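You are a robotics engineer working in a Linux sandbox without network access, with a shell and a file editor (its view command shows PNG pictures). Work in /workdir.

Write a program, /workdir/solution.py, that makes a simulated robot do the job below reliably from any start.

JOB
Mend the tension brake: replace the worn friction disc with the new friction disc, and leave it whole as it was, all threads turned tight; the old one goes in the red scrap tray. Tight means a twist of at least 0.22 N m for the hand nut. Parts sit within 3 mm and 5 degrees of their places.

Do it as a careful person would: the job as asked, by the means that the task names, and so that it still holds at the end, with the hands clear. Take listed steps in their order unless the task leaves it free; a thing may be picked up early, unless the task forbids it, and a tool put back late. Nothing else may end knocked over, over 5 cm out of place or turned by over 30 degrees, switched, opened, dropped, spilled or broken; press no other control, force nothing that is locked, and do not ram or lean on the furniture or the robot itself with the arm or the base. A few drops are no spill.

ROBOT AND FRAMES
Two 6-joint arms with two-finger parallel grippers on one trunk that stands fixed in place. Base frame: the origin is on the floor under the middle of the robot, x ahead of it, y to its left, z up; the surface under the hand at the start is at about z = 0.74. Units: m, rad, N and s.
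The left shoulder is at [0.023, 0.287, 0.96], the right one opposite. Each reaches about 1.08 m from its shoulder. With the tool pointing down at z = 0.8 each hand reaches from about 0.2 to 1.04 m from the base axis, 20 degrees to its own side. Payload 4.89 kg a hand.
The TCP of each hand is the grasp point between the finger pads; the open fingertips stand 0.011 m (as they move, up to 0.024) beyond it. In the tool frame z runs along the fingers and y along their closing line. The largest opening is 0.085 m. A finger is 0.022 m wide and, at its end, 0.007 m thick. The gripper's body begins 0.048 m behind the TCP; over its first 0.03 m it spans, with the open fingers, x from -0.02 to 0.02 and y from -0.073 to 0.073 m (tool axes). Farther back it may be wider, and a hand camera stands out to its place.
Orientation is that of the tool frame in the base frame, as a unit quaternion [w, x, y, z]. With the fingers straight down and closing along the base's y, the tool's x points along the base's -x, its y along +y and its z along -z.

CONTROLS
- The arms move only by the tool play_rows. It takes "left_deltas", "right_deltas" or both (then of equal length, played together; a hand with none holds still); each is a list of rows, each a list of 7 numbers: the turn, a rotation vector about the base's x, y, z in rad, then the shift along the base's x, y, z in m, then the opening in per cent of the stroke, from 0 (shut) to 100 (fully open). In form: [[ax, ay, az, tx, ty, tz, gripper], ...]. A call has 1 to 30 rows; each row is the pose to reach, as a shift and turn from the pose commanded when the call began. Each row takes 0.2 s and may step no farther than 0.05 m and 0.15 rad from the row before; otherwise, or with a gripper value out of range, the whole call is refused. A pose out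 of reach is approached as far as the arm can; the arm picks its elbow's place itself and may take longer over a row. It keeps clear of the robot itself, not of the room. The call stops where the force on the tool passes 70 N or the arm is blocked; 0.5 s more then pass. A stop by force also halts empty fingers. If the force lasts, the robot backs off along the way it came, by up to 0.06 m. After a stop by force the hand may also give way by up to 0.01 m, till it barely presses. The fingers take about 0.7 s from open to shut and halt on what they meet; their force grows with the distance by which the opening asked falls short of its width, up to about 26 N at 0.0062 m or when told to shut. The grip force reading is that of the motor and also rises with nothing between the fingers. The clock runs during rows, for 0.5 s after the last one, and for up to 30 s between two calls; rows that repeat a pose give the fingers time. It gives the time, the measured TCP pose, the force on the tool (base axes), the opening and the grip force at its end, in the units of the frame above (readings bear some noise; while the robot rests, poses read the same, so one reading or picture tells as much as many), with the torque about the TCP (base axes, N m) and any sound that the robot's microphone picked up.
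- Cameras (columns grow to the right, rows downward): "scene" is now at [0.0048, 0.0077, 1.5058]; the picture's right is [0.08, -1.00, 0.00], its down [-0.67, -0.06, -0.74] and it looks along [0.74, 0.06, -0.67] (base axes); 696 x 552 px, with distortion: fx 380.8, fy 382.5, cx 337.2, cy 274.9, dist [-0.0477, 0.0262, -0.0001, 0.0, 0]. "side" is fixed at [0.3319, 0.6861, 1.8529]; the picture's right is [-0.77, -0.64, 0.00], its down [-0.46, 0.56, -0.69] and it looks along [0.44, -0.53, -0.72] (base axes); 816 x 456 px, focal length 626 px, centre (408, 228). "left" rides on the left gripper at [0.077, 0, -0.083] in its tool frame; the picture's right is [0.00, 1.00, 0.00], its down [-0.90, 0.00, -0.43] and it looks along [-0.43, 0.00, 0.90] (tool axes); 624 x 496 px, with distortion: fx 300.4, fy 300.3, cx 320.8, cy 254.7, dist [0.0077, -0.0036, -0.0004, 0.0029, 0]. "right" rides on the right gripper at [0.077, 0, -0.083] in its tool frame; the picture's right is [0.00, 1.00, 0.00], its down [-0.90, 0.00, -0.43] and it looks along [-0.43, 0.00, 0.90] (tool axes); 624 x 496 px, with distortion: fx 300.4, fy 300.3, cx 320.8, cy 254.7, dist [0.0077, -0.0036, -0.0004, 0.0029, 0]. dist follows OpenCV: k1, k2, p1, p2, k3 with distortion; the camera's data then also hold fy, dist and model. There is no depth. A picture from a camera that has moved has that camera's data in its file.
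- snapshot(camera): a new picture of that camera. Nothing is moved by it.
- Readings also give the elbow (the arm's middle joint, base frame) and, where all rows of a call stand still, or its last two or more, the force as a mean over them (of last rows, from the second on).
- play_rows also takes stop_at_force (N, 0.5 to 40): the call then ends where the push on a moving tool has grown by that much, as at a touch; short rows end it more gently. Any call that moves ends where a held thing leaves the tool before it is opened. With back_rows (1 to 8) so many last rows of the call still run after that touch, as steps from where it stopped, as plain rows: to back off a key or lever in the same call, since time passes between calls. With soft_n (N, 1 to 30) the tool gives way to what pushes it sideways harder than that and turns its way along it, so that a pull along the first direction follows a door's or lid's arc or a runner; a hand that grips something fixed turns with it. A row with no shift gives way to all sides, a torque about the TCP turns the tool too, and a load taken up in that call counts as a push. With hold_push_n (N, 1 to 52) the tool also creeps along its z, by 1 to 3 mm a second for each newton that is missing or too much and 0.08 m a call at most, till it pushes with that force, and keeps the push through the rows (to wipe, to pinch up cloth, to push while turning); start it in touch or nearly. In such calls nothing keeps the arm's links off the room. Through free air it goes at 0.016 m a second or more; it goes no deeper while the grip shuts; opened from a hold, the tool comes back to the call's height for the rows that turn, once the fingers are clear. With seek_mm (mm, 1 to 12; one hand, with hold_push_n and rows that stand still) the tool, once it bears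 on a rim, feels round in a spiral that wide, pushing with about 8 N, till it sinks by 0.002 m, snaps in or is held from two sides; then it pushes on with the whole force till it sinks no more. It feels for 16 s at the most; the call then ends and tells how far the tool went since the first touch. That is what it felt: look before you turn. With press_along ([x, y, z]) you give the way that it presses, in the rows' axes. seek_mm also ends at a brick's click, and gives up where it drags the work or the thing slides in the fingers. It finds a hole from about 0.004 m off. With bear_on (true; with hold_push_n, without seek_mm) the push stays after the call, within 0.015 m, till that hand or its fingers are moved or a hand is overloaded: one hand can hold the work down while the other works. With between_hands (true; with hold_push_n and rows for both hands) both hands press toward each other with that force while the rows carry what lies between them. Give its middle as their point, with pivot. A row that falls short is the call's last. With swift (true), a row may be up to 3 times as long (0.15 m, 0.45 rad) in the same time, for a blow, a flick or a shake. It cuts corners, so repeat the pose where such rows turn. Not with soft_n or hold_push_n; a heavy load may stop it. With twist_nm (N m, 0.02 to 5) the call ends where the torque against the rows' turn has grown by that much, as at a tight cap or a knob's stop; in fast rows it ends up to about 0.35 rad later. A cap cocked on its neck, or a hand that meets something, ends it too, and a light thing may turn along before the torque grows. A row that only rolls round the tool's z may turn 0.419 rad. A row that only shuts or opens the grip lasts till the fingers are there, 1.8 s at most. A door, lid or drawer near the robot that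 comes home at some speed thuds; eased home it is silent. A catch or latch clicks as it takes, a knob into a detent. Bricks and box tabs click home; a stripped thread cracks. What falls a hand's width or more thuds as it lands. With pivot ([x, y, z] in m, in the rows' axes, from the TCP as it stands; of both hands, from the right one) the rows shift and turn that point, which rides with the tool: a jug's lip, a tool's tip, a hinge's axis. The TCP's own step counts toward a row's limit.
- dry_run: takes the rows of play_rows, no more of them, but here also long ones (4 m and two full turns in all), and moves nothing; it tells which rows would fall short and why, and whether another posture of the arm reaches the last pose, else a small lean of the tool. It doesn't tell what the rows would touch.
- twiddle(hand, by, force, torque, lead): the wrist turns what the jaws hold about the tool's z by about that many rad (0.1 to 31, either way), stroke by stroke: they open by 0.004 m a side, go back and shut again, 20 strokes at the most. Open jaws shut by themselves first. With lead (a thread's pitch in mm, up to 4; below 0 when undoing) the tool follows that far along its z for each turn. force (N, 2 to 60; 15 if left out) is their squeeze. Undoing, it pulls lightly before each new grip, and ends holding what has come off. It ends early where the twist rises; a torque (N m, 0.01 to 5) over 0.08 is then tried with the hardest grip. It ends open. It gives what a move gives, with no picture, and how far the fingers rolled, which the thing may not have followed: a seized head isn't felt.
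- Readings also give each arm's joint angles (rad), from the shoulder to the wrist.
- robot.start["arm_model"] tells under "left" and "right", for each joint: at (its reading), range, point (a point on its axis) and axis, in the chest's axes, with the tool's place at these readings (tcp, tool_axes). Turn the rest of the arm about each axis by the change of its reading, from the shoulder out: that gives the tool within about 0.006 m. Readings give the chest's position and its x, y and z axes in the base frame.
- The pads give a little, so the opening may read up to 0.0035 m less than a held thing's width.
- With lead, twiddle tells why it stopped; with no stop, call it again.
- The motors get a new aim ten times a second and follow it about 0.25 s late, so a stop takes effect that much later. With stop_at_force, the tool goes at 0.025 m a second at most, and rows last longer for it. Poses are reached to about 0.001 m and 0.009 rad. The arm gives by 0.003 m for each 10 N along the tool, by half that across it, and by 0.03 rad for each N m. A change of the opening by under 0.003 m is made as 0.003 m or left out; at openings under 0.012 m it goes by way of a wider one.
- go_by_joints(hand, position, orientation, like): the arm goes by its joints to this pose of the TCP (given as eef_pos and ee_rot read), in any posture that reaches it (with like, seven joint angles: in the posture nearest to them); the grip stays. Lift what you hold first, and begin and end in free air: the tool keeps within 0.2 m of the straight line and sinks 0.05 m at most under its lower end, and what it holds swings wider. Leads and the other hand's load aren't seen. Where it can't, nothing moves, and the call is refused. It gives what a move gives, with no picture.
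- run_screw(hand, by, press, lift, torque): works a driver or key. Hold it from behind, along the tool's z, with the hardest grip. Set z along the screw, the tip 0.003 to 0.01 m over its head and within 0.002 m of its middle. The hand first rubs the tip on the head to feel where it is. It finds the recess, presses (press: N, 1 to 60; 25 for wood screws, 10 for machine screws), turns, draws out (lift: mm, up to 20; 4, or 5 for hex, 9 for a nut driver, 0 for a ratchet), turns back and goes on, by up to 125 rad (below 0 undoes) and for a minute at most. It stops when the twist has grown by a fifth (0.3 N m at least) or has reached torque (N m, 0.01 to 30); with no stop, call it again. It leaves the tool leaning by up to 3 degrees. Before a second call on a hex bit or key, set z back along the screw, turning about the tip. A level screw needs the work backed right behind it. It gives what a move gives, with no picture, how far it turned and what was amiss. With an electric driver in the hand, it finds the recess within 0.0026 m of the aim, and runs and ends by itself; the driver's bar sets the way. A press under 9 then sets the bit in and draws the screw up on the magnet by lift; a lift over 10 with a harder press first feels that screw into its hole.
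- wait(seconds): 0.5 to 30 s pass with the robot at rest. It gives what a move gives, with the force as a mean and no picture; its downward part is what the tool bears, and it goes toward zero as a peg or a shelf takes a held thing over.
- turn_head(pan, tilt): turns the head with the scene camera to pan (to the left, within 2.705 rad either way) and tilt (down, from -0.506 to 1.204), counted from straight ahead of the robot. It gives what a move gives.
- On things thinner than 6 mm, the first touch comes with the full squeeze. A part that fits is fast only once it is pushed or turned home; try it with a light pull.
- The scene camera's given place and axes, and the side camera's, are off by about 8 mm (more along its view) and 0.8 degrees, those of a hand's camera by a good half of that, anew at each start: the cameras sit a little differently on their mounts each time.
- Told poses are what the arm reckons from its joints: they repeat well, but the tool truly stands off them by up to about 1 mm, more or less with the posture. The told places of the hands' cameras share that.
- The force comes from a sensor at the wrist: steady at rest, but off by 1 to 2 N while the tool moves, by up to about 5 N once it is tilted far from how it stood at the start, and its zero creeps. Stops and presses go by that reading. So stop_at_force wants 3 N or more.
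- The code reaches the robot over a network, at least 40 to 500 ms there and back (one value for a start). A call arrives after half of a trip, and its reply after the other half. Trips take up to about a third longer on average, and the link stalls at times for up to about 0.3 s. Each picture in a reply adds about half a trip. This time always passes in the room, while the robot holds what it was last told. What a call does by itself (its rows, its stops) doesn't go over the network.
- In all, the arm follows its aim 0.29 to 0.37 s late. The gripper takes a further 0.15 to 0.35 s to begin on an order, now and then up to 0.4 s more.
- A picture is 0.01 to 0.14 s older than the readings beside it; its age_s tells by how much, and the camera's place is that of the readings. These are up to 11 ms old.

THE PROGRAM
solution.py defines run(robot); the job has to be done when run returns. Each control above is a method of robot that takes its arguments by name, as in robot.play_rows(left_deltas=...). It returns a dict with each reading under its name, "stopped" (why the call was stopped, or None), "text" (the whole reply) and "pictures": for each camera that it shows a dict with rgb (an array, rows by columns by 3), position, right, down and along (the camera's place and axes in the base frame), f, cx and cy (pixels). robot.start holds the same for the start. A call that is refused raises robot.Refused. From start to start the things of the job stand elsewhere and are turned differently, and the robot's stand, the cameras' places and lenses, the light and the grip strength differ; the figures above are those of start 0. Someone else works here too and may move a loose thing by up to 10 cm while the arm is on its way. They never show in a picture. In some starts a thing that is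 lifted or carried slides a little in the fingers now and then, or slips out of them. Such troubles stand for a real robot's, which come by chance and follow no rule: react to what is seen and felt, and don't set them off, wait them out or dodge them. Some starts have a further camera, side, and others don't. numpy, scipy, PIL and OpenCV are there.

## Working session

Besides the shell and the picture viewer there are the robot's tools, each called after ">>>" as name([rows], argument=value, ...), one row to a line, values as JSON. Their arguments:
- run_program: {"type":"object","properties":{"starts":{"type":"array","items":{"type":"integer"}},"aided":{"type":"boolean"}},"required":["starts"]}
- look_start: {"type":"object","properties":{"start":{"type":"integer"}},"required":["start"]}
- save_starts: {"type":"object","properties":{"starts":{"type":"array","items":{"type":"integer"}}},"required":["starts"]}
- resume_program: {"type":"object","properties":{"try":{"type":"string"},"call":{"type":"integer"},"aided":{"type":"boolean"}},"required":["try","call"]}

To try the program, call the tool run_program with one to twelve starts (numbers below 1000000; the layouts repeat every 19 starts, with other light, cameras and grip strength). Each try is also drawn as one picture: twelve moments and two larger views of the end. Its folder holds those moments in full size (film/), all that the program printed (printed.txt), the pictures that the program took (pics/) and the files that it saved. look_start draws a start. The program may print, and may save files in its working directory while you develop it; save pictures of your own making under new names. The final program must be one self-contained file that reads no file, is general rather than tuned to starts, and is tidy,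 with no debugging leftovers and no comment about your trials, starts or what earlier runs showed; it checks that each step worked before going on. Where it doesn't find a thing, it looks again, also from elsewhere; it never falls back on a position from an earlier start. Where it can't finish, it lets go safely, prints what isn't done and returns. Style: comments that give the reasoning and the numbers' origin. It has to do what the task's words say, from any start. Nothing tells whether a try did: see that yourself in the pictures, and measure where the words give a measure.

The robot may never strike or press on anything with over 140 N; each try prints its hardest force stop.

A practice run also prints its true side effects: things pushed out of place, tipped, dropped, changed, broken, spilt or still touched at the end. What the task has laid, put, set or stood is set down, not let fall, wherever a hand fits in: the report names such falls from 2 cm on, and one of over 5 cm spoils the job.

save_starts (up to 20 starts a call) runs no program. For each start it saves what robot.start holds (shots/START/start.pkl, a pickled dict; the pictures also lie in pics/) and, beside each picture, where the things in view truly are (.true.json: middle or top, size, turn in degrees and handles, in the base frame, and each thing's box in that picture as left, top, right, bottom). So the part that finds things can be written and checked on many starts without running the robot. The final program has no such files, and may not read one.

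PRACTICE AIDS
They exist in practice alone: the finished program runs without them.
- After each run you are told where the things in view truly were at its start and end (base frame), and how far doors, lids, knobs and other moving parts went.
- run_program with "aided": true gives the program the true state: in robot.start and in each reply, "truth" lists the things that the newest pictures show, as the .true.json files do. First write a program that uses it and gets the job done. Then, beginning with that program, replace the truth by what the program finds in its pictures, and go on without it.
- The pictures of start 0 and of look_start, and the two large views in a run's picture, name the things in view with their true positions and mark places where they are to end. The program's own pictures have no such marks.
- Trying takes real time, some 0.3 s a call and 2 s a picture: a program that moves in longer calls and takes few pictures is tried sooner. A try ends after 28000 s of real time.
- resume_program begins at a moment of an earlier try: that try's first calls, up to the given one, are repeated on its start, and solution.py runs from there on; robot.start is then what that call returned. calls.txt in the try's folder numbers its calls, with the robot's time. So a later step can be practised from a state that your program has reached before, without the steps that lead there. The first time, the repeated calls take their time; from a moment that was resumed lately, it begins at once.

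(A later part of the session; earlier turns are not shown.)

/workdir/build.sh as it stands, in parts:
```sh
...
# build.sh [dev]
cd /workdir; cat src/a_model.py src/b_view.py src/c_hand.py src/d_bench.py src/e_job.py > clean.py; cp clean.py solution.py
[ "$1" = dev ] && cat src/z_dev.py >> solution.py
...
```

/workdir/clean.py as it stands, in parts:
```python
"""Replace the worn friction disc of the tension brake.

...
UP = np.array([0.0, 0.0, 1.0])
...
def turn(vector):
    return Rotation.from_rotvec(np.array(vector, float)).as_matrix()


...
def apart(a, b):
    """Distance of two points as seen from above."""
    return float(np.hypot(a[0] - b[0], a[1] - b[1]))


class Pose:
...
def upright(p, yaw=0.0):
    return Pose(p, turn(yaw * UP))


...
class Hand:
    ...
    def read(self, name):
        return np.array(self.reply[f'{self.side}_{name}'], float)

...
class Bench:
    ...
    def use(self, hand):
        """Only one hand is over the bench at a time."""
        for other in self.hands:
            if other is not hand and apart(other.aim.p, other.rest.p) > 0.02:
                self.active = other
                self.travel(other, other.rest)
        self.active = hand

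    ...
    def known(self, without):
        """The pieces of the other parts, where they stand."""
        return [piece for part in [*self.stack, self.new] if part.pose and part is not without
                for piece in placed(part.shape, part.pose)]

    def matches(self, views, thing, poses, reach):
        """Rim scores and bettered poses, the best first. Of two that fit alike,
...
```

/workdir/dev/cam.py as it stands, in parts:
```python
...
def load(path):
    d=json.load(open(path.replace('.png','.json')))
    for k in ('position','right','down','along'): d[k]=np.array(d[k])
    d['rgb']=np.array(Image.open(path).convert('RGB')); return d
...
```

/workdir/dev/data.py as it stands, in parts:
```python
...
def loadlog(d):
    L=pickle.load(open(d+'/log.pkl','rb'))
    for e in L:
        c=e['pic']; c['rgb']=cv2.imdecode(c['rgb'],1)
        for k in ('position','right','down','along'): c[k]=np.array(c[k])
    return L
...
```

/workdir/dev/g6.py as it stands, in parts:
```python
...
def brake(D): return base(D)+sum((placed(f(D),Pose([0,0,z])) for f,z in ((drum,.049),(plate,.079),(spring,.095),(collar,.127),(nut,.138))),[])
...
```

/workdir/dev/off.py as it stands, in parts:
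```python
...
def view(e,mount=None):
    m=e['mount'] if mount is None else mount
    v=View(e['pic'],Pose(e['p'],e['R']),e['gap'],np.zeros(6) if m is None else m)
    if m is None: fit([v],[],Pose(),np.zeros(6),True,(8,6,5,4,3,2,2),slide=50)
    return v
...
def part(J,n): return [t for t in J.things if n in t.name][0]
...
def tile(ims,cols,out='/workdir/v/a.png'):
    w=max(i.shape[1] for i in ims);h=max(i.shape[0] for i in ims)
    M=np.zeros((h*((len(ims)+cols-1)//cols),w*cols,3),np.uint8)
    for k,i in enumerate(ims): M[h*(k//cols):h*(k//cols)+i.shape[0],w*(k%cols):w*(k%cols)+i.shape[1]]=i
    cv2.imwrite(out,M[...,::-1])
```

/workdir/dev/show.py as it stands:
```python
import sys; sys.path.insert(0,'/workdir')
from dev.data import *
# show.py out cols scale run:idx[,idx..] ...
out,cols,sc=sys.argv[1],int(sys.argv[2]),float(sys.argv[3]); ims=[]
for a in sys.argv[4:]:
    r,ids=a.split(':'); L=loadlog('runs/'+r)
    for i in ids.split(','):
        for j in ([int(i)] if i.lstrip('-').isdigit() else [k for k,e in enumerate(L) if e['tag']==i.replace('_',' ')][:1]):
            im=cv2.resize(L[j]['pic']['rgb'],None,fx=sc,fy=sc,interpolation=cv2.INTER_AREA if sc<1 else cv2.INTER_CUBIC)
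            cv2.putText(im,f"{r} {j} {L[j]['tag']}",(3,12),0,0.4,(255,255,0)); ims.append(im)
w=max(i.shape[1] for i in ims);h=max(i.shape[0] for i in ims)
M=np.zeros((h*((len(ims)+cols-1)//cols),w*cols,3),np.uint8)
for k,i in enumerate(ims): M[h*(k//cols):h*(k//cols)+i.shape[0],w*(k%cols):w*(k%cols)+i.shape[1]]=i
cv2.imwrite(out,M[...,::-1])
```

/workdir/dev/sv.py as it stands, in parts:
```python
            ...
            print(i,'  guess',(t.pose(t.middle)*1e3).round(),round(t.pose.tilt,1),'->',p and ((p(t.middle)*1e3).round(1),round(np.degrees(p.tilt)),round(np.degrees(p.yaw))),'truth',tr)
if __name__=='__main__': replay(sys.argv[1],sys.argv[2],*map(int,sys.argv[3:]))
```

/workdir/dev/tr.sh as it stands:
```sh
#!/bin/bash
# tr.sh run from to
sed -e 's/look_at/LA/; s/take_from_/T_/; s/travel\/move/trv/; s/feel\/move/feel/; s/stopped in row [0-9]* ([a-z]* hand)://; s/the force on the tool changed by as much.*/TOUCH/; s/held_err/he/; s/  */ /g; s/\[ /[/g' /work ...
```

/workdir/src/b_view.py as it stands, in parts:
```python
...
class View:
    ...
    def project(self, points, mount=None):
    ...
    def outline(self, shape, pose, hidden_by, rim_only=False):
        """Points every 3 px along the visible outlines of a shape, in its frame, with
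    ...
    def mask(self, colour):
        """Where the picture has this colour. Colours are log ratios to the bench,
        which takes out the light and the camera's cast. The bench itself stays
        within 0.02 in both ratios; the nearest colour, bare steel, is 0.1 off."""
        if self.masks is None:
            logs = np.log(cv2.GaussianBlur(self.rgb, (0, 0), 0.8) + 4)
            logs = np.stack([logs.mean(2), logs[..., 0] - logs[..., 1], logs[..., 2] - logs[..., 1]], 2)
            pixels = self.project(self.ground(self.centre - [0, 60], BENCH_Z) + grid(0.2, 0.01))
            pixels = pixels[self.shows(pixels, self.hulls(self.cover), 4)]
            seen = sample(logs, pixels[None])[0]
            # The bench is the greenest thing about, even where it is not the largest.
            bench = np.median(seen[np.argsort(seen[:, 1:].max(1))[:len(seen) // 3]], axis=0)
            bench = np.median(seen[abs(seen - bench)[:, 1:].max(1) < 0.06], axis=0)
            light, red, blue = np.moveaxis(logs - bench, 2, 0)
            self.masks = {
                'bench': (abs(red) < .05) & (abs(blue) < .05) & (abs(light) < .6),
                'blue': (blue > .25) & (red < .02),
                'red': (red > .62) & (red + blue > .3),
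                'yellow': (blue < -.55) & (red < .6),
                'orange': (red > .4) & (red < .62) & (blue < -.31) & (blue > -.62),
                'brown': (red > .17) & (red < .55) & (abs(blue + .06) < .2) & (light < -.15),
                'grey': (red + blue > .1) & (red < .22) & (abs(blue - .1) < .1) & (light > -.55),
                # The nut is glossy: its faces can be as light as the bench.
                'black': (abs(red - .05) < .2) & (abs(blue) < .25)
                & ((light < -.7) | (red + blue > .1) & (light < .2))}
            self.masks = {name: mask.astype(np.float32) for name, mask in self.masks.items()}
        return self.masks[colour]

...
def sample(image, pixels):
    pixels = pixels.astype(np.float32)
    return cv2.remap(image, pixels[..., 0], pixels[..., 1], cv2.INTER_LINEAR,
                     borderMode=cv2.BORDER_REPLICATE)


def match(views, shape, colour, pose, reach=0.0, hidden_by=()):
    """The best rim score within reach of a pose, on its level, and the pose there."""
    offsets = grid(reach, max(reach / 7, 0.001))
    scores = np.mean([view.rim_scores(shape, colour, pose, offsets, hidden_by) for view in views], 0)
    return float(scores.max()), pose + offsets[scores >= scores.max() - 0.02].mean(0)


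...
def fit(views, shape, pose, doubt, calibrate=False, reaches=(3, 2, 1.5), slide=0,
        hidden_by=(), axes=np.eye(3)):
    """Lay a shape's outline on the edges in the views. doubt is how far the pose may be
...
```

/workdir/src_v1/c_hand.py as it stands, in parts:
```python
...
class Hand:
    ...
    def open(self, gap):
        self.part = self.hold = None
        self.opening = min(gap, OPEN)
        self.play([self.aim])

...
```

```bash
cd /workdir && python -m dev.sv 019_start16 worn 18 32; python -m dev.sv 019_start20 collar 13 16;  python -m dev.sv 019_start31 spring 31 34; python -m dev.sv 019_start33 plate 28 31; python dev/show.py v/a.png 4 0.6 019_start16:18,19,26,29 019_start20:13,14,15,16 019_start31:31,32,33,34 019_start33:28,29,30,31
cat > dev/t9.py <<'E'
from dev.off import *
L=loadlog('runs/019_start15')
for i in (14,24):
    es=L[i:i+2]; vs=[view(e) for e in es]; J=job(es[0]); t=J.nut
    T=es[0]['truth']['hand nut']; c=np.array(T['centre']); pose=upright(c-[0,0,.011])
    print([round(J.matches([v],t,[pose],.002)[0][0],2) for v in vs],[round(match([v],t.shape,'black',pose,.002)[0],2) for v in vs],[v.outline(t.shape,pose,J.known(t),True)[3] for v in vs])
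E
python -m dev.t9
```

```text
18 survey truth None [([768, -96, 744], 0.0)]
19   guess [768. -96. 745.] 0.0 -> (array([766.6, -96.2, 745.1]), 0, 1) truth None
24   guess [572. 125. 745.] 0.0 -> None truth ([572.0, 124.0, 744.0], 180, 61.0)
26 survey truth ([572.0, 124.0, 744.0], 180, 61.0) [([571, 124, 744], 0.0)]
27   guess [571. 124. 745.] 0.0 -> None truth ([572.0, 124.0, 744.0], 180, 61.0)
29 survey truth ([572.0, 124.0, 744.0], 180, 61.0) [([572, 124, 744], 0.0)]
30   guess [573. 125. 745.] 0.0 -> None truth ([572.0, 124.0, 744.0], 180, 61.0)
32 survey truth ([572.0, 124.0, 744.0], 180, 61.0) [([572, 124, 744], 0.0)]
13 survey truth ([761.0, 50.0, 745.0], 0, -90.0) [([760, 50, 745], 0.0)]
14   guess [760.  50. 746.] 0.0 -> (array([761.6,  50.6, 745.8]), 0, -11) truth ([761.0, 50.0, 745.0], 0, -90.0)
31 survey truth ([682.0, 36.0, 751.0], 90, -156.0) [([682, 35, 751], 1.6)]
32   guess [683.  35. 751.] 1.6 -> (array([682.9,  35.6, 751.4]), 88, 113) truth ([682.0, 36.0, 751.0], 90, -156.0)
28 survey truth ([568.0, -116.0, 748.0], 180, -56.0) [([556, -98, 748], 3.1), ([673, -3, 748], 0.0), ([379, -53, 748], 3.1), ([581, -152, 748], 0.0)]
29   guess [557. -98. 749.] 3.1 -> (array([555.8, -97.6, 755.9]), 2, -56) truth ([568.0, -116.0, 748.0], 180, -56.0)
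[0.41, 0.55] [0.41, 0.55] [np.float64(0.9880952380952381), np.float64(0.9866666666666667)]
[0.4, 0.63] [0.4, 0.63] [np.float64(0.9876543209876543), np.float64(0.9864864864864865)]
```

View /workdir/v/a.png

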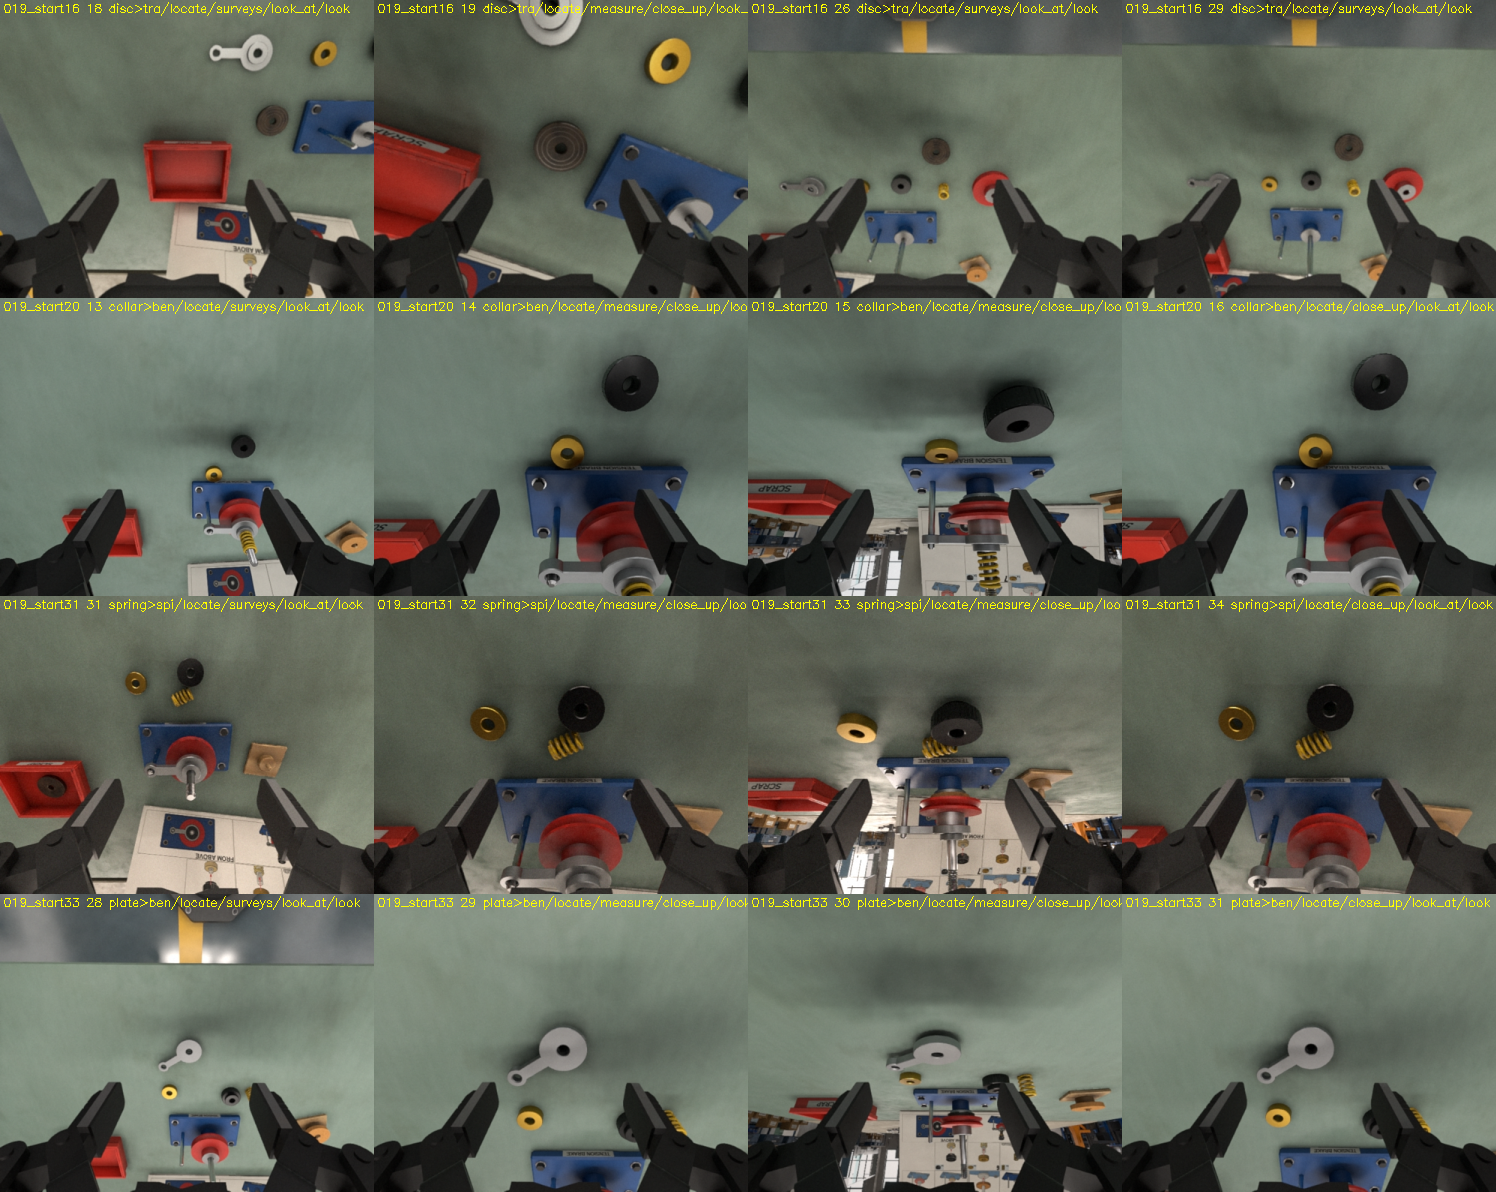

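```bash
cd /workdir && dev/tr.sh 019_start20 91 94 150; dev/tr.sh 019_start16 141 152 150; cat > dev/t9.py <<'E'
from dev.off import *
ims=[]
for r,n,ids in (('019_start15','nut',(14,15,24,25)),('019_start16','worn',(24,25,27,28))):
  L=loadlog('runs/'+r)
  for i in ids:
    e=L[i]; v=view(e); J=job(e); t=part(J,n)
    T=next(x for k,x in e['truth'].items() if n in k); c=np.array(T['centre']); pose=upright(c-t.middle)
    print(r,i,round(match([v],t.shape,t.colour,pose,.002)[0],2),round(fit([v],t.shape,pose,[.004,.004,0,0,0,0])[1],2))
    q=np.rint(v.project(c)).astype(int); m=v.mask(t.colour)
    im=(255*(e['pic']['rgb']/255)**.6).astype(np.uint8); im2=im.copy(); im2[m>0]=(255,0,255)
    ims+= [cv2.resize(x[q[1]-60:q[1]+60,q[0]-60:q[0]+60],None,fx=1.5,fy=1.5) for x in (im,im2)]
tile(ims,8)
E
python -m dev.t9; grep -rn "dry_run" src_v1 dev | head -3
```

```text
91 203.8 l collar>ben/T_bench/trv [762.4 50.5 814.9] f [-0.2, -1.3, -0.9] tz -0.02 gap 0.0505 
92 206.6 l collar>ben/T_bench/feel [762.4 50. 775.2] f [-0.7, -0.4, 0.1] tz 0.01 gap 0.0505 
93 208.7 l collar>ben/T_bench/grasp [762.6 50.4 775.1] f [-0.1, -0.3, 0.0] tz 0.0 gap 0.0 
94 210.3 l collar>ben/T_bench/grasp [762.6 50.4 775.1] f [-0.3, -0.3, -0.2] tz 0.01 gap 0.0 
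141 332.6 r disc>tra/locate/measure/close_up/LA/look [766.6 -92.4 833.6] f [-0.6, 0.1, 0.1] tz 0.0 gap 0.0851 
142 336.1 r disc>tra/locate/close_up/LA/trv [820.8 -247.9 935.4] f [-0.5, 0.9, -0.1] tz 0.01 gap 0.0851 
143 336.1 r disc>tra/locate/close_up/LA/look [820.8 -247.9 935.4] f [-0.5, 0.9, -0.1] tz 0.01 gap 0.0851 
144 339.1 r disc>tra/T_bench/trv [762.8 -99.4 804.8] f [-0.1, -0.9, -0.6] tz 0.07 gap 0.0723 
145 341.8 r disc>tra/T_bench/feel [763. -98.7 765. ] f [0.0, -1.0, -0.3] tz 0.09 gap 0.0723 
146 343.9 r disc>tra/T_bench/grasp [763. -99.1 765.1] f [0.4, -1.3, -0.7] tz 0.12 gap 0.0557 
147 343.9 r disc>tra/T_bench/see_held/look [763. -99.1 765.1] f [0.4, -1.3, -0.7] tz 0.12 gap 0.0557 he [0.8 -1.2 -0.8] tilt 180 yaw 91.0 
148 346.1 r disc>tra/T_bench/lift_off/feel [763. -99.1 784.6] f [0.2, -1.2, -1.7] tz 0.09 gap 0.0557 he [0.8 -1.2 -1.3] tilt 180 yaw 91.0 
149 350.5 r disc>tra/park/set_down/trv [565.7 124.4 789.5] f [0.8, -0.8, -1.2] tz 0.07 gap 0.0557 he [1.5 -1.3 -1.2] tilt 180 yaw 61.0 
150 354.2 r disc>tra/park/set_down/feel [566. 124.5 764.9] f [0.8, -0.9, -1.4] tz 0.09 gap 0.0557 he [1.2 -0.4 -0.6] tilt 180 yaw 61.0 [" TOUCH
151 355.5 r disc>tra/park/set_down/release [566. 124.6 764.9] f [0.5, -0.8, -1.4] tz 0.07 gap 0.0723 
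152 356.9 r disc>tra/park/set_down/move [566.2 124.6 810.6] f [0.4, -1.0, -1.7] tz 0.07 gap 0.0723 
019_start15 14 0.41 0.44
019_start15 15 0.55 0.74
019_start15 24 0.4 0.52
019_start15 25 0.63 0.74
019_start16 24 0.69 1.0
019_start16 25 0.35 1.0
019_start16 27 0.74 0.96
019_start16 28 0.35 1.0
```

View /workdir/v/a.png

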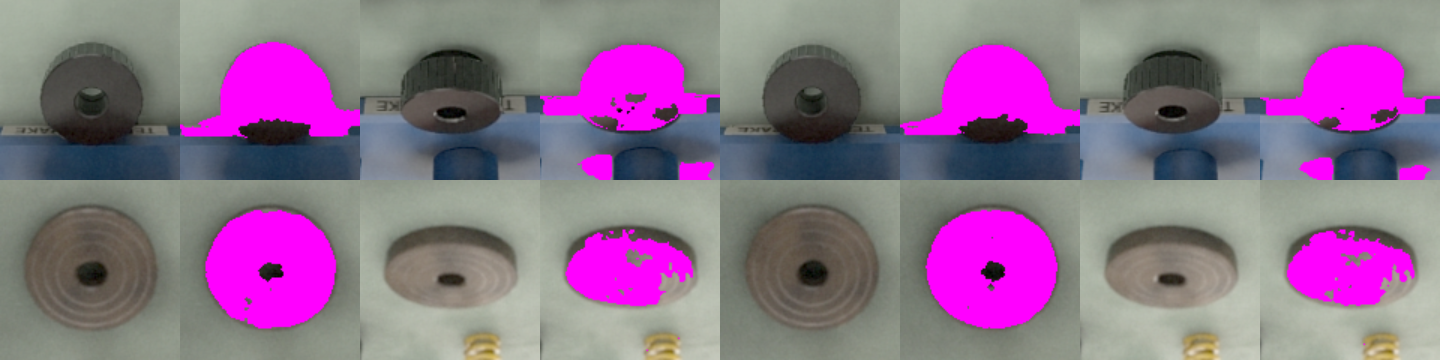

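```bash
cd /workdir && python - <<'E'
s=open('src/b_view.py').read()
s=s.replace("            light, red, blue = np.moveaxis(logs - bench, 2, 0)\n","            light, red, blue = np.moveaxis(logs - bench, 2, 0); self.LRB = logs - bench\n")
open('/tmp/b_view_dbg.py','w').write(s)
E
cat src/a_model.py /tmp/b_view_dbg.py src/c_hand.py src/d_bench.py src/e_job.py > clean.py
cat > dev/t10.py <<'E'
from dev.off import *
from multiprocessing import Pool
def truepose(t,T):
    if T['tilt'] not in (0,1,179,180): return None
    c=np.array(T['centre']); a=np.radians(T['yaw'])
    if not t.round: c=c-.024*np.array([np.cos(a),np.sin(a),0])
    R=turn(a*UP)@turn([np.pi*(T['tilt']>90),0,0]); return Pose(c-R@t.middle,R)
def one(r):
    out=[]
    for i,e in enumerate(loadlog(r)):
        if e['mount'] is None or not e['brake'] or 'locate' not in e['tag']: continue
        J=job(e); v=None
        for t in [*J.stack,J.new]:
            T=next((x for n,x in e['truth'].items() if n.replace(' friction','')==t.name),None)
            pose=T and truepose(t,T)
            if not pose or apart(pose.p,J.brake.p)<.01: continue
            v=v or view(e); v.mask('red')
            pts,nn,_,share=v.outline(t.shape,pose,v.cover+J.known(t),True)
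            if share<.9 or len(pts)<20: continue
            pose,sup=fit([v],t.shape,pose,[.002,.002,0,0,0,0]); px=v.project(pose(pts)); ac=max(2.5,len(pts)/40)*nn
            out.append((t.name,r,i,sample(v.LRB,(px-ac)[None])[0],sample(v.LRB,(px+ac)[None])[0],sup))
    return out
if __name__=='__main__':
    D=sum(Pool(2).map(one,sorted(glob.glob('runs/01[789]_*'))),[]); pickle.dump(D,open('dev/rims.pkl','wb'))
    import matplotlib; matplotlib.use('Agg')
E
sed -i '/import matplotlib/d' dev/t10.py; time python -m dev.t10; ./build.sh dev
cat > dev/t11.py <<'E'
from dev.off import *
D=pickle.load(open('dev/rims.pkl','rb')); np.set_printoptions(precision=2)
for n in sorted({d[0] for d in D}):
    I=np.concatenate([d[3] for d in D if d[0]==n]); O=np.concatenate([d[4] for d in D if d[0]==n])
    print(n,sum(d[0]==n for d in D),'support',np.percentile([d[5] for d in D if d[0]==n],[1,5,50]))
    for k,c in enumerate('LRB'): print('  ',c,'in',np.percentile(I[:,k],[1,5,25,50,75,95,99]),'out',np.percentile(O[:,k],[1,5,25,50,75,95,99]))
E
python -m dev.t11
```

```text
1415 solution.py
brake drum 42 support [0.82 0.84 0.93]
   L in [-1.11 -0.91 -0.61 -0.47 -0.36 -0.11  0.05] out [-0.85 -0.67 -0.41 -0.27 -0.13  0.01  0.13]
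   R in [0.13 0.81 0.95 1.07 1.17 1.29 1.39] out [0.   0.01 0.03 0.04 0.06 0.11 0.13]
   B in [-0.07 -0.04 -0.    0.02  0.03  0.05  0.07] out [-0.02 -0.01 -0.    0.    0.01  0.02  0.03]
brake spring 93 support [0.67 0.76 1.  ]
   L in [-0.87 -0.67 -0.44 -0.26 -0.08  0.16  0.25] out [-0.63 -0.51 -0.35 -0.2   0.04  0.24  0.36]
   R in [0.19 0.24 0.3  0.32 0.33 0.35 0.37] out [0.01 0.02 0.04 0.05 0.07 0.09 0.16]
   B in [-1.51 -1.35 -1.11 -0.94 -0.75 -0.39 -0.22] out [-0.26 -0.15 -0.08 -0.06 -0.04  0.01  0.04]
hand nut 207 support [0.47 0.53 0.73]
   L in [-2.67 -1.96 -1.41 -1.16 -0.82 -0.42 -0.1 ] out [-1.86 -1.3  -0.62 -0.39 -0.17  0.02  0.11]
   R in [-0.1  -0.06 -0.01  0.1   0.12  0.18  0.41] out [-0.39 -0.05 -0.01  0.    0.01  0.03  0.09]
   B in [-0.06 -0.04 -0.    0.06  0.07  0.09  0.17] out [-0.04 -0.01  0.    0.01  0.01  0.09  0.56]
new disc 206 support [0.67 0.73 0.93]
   L in [-0.7  -0.57 -0.29 -0.13 -0.05  0.02  0.06] out [-1.33 -1.   -0.47 -0.23 -0.05  0.14  0.34]
   R in [0.4  0.42 0.44 0.45 0.46 0.48 0.49] out [0.02 0.04 0.06 0.25 0.35 0.4  0.44]
   B in [-0.48 -0.45 -0.42 -0.41 -0.39 -0.37 -0.34] out [-0.46 -0.36 -0.25 -0.12 -0.02  0.    0.02]
pressure plate 52 support [0.33 0.35 0.49]
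   L in [-0.7  -0.31 -0.    0.09  0.19  0.48  0.66] out [-1.09 -0.81 -0.44 -0.3  -0.12  0.06  0.2 ]
   R in [-0.01  0.07  0.11  0.12  0.12  0.13  0.15] out [-0.03 -0.01  0.    0.01  0.02  0.04  0.07]
   B in [0.02 0.07 0.08 0.09 0.09 0.1  0.11] out [-0.02 -0.01 -0.    0.    0.01  0.02  0.05]
thrust collar 163 support [0.6  0.63 0.78]
   L in [-1.75 -1.25 -0.94 -0.61 -0.17  0.2   0.5 ] out [-1.47 -0.86 -0.47 -0.3  -0.11  0.1   0.2 ]
   R in [0.17 0.2  0.24 0.32 0.36 0.41 0.67] out [-0.17 -0.01  0.01  0.03  0.05  0.08  0.13]
   B in [-1.08 -1.   -0.84 -0.76 -0.67 -0.41 -0.21] out [-0.12 -0.08 -0.04 -0.03 -0.02  0.01  0.46]
worn disc 94 support [0.21 0.27 0.95]
   L in [-2.16 -1.82 -0.95 -0.66 -0.38  0.09  0.23] out [-1.43 -1.14 -0.75 -0.5  -0.3   0.06  0.15]
   R in [0.08 0.11 0.19 0.24 0.64 1.27 1.52] out [-0.01 -0.    0.03  0.8   1.13  1.4   1.53]
   B in [-0.26 -0.15 -0.07 -0.02  0.02  0.06  0.07] out [-0.21 -0.15 -0.04  0.    0.01  0.04  0.06]
real	0m32.707s
user	0m57.803s
sys	0m3.982s
```

```bash
cd /workdir && cat > dev/t11.py <<'E'
from dev.off import *
D=pickle.load(open('dev/rims.pkl','rb')); np.set_printoptions(precision=2)
c=np.clip
F={'black':lambda L,R,B:((abs(R-.05)<.2)&(abs(B)<.25)&((L<-.7)|(R+B>.1)&(L<.2)))*1.,
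'brown':lambda L,R,B:((R>.17)&(R<.55)&(abs(B+.06)<.2)&(L<-.15))*1.,
'g1':lambda L,R,B:((abs(R-.2)<.35)&(abs(B)<.25))*(1.5*c(-L,0,2.5)+4*c(R,0,.25)),
'g2':lambda L,R,B:((abs(R-.2)<.35)&(abs(B)<.25))*(1.5*c(-L,-.3,2.5)+6*c(R,0,.2)),
'g3':lambda L,R,B:((abs(R-.2)<.35)&(abs(B)<.25))*(2*c(-L,-.3,2.5)+6*c(R,0,.2)),
'yellow':lambda L,R,B:((B<-.55)&(R<.6))*1.,'y2':lambda L,R,B:(R<.7)*c((-B-.25)/.35,0,1),
'grey':lambda L,R,B:((R+B>.1)&(R<.22)&(abs(B-.1)<.1)&(L>-.55))*1.,'red':lambda L,R,B:((R>.62)&(R+B>.3))*1.,'orange':lambda L,R,B:((R>.4)&(R<.62)&(B<-.31)&(B>-.62))*1.,
'o2':lambda L,R,B:(R<.62)*(B>-.62)*c((R-B-.62)/.15,0,1)}
for n,fs in (('hand nut',('black','g1','g2','g3')),('worn disc',('brown','g1','g2','g3')),('thrust collar',('yellow','y2')),('brake spring',('yellow','y2')),('pressure plate',['grey']),('brake drum',['red']),('new disc',['orange','o2'])):
    for f in fs:
        S=np.array([c(F[f](*d[3].T)-F[f](*d[4].T),-1,1).mean() for d in D if d[0]==n and (n!='worn disc' or np.median(d[4][:,1])<.5)])
        print(n,f,len(S),np.percentile(S,[0,2,5,10,25,50]))
E
python -m dev.t11
```

```text
hand nut black 207 [0.12 0.31 0.35 0.38 0.66 0.83]
hand nut g1 207 [0.14 0.36 0.4  0.56 0.85 0.94]
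hand nut g2 207 [0.19 0.46 0.5  0.65 0.89 0.95]
hand nut g3 207 [0.18 0.4  0.43 0.67 0.93 0.99]
worn disc brown 27 [0.   0.14 0.26 0.27 0.3  0.75]
worn disc g1 27 [0.01 0.49 0.93 0.94 0.94 0.95]
worn disc g2 27 [0.01 0.52 0.99 1.   1.   1.  ]
worn disc g3 27 [0.02 0.53 0.99 1.   1.   1.  ]
thrust collar yellow 163 [0.43 0.5  0.52 0.54 0.82 0.98]
thrust collar y2 163 [0.51 0.56 0.6  0.72 0.93 0.99]
brake spring yellow 93 [0.17 0.17 0.23 0.57 0.94 1.  ]
brake spring y2 93 [0.41 0.44 0.48 0.64 0.97 0.99]
pressure plate grey 52 [0.4  0.62 0.66 0.9  0.96 0.98]
brake drum red 42 [0.72 0.75 0.81 1.   1.   1.  ]
new disc orange 206 [0.52 0.59 0.68 0.79 0.88 0.96]
new disc o2 206 [0.49 0.62 0.69 0.75 0.83 0.88]
```

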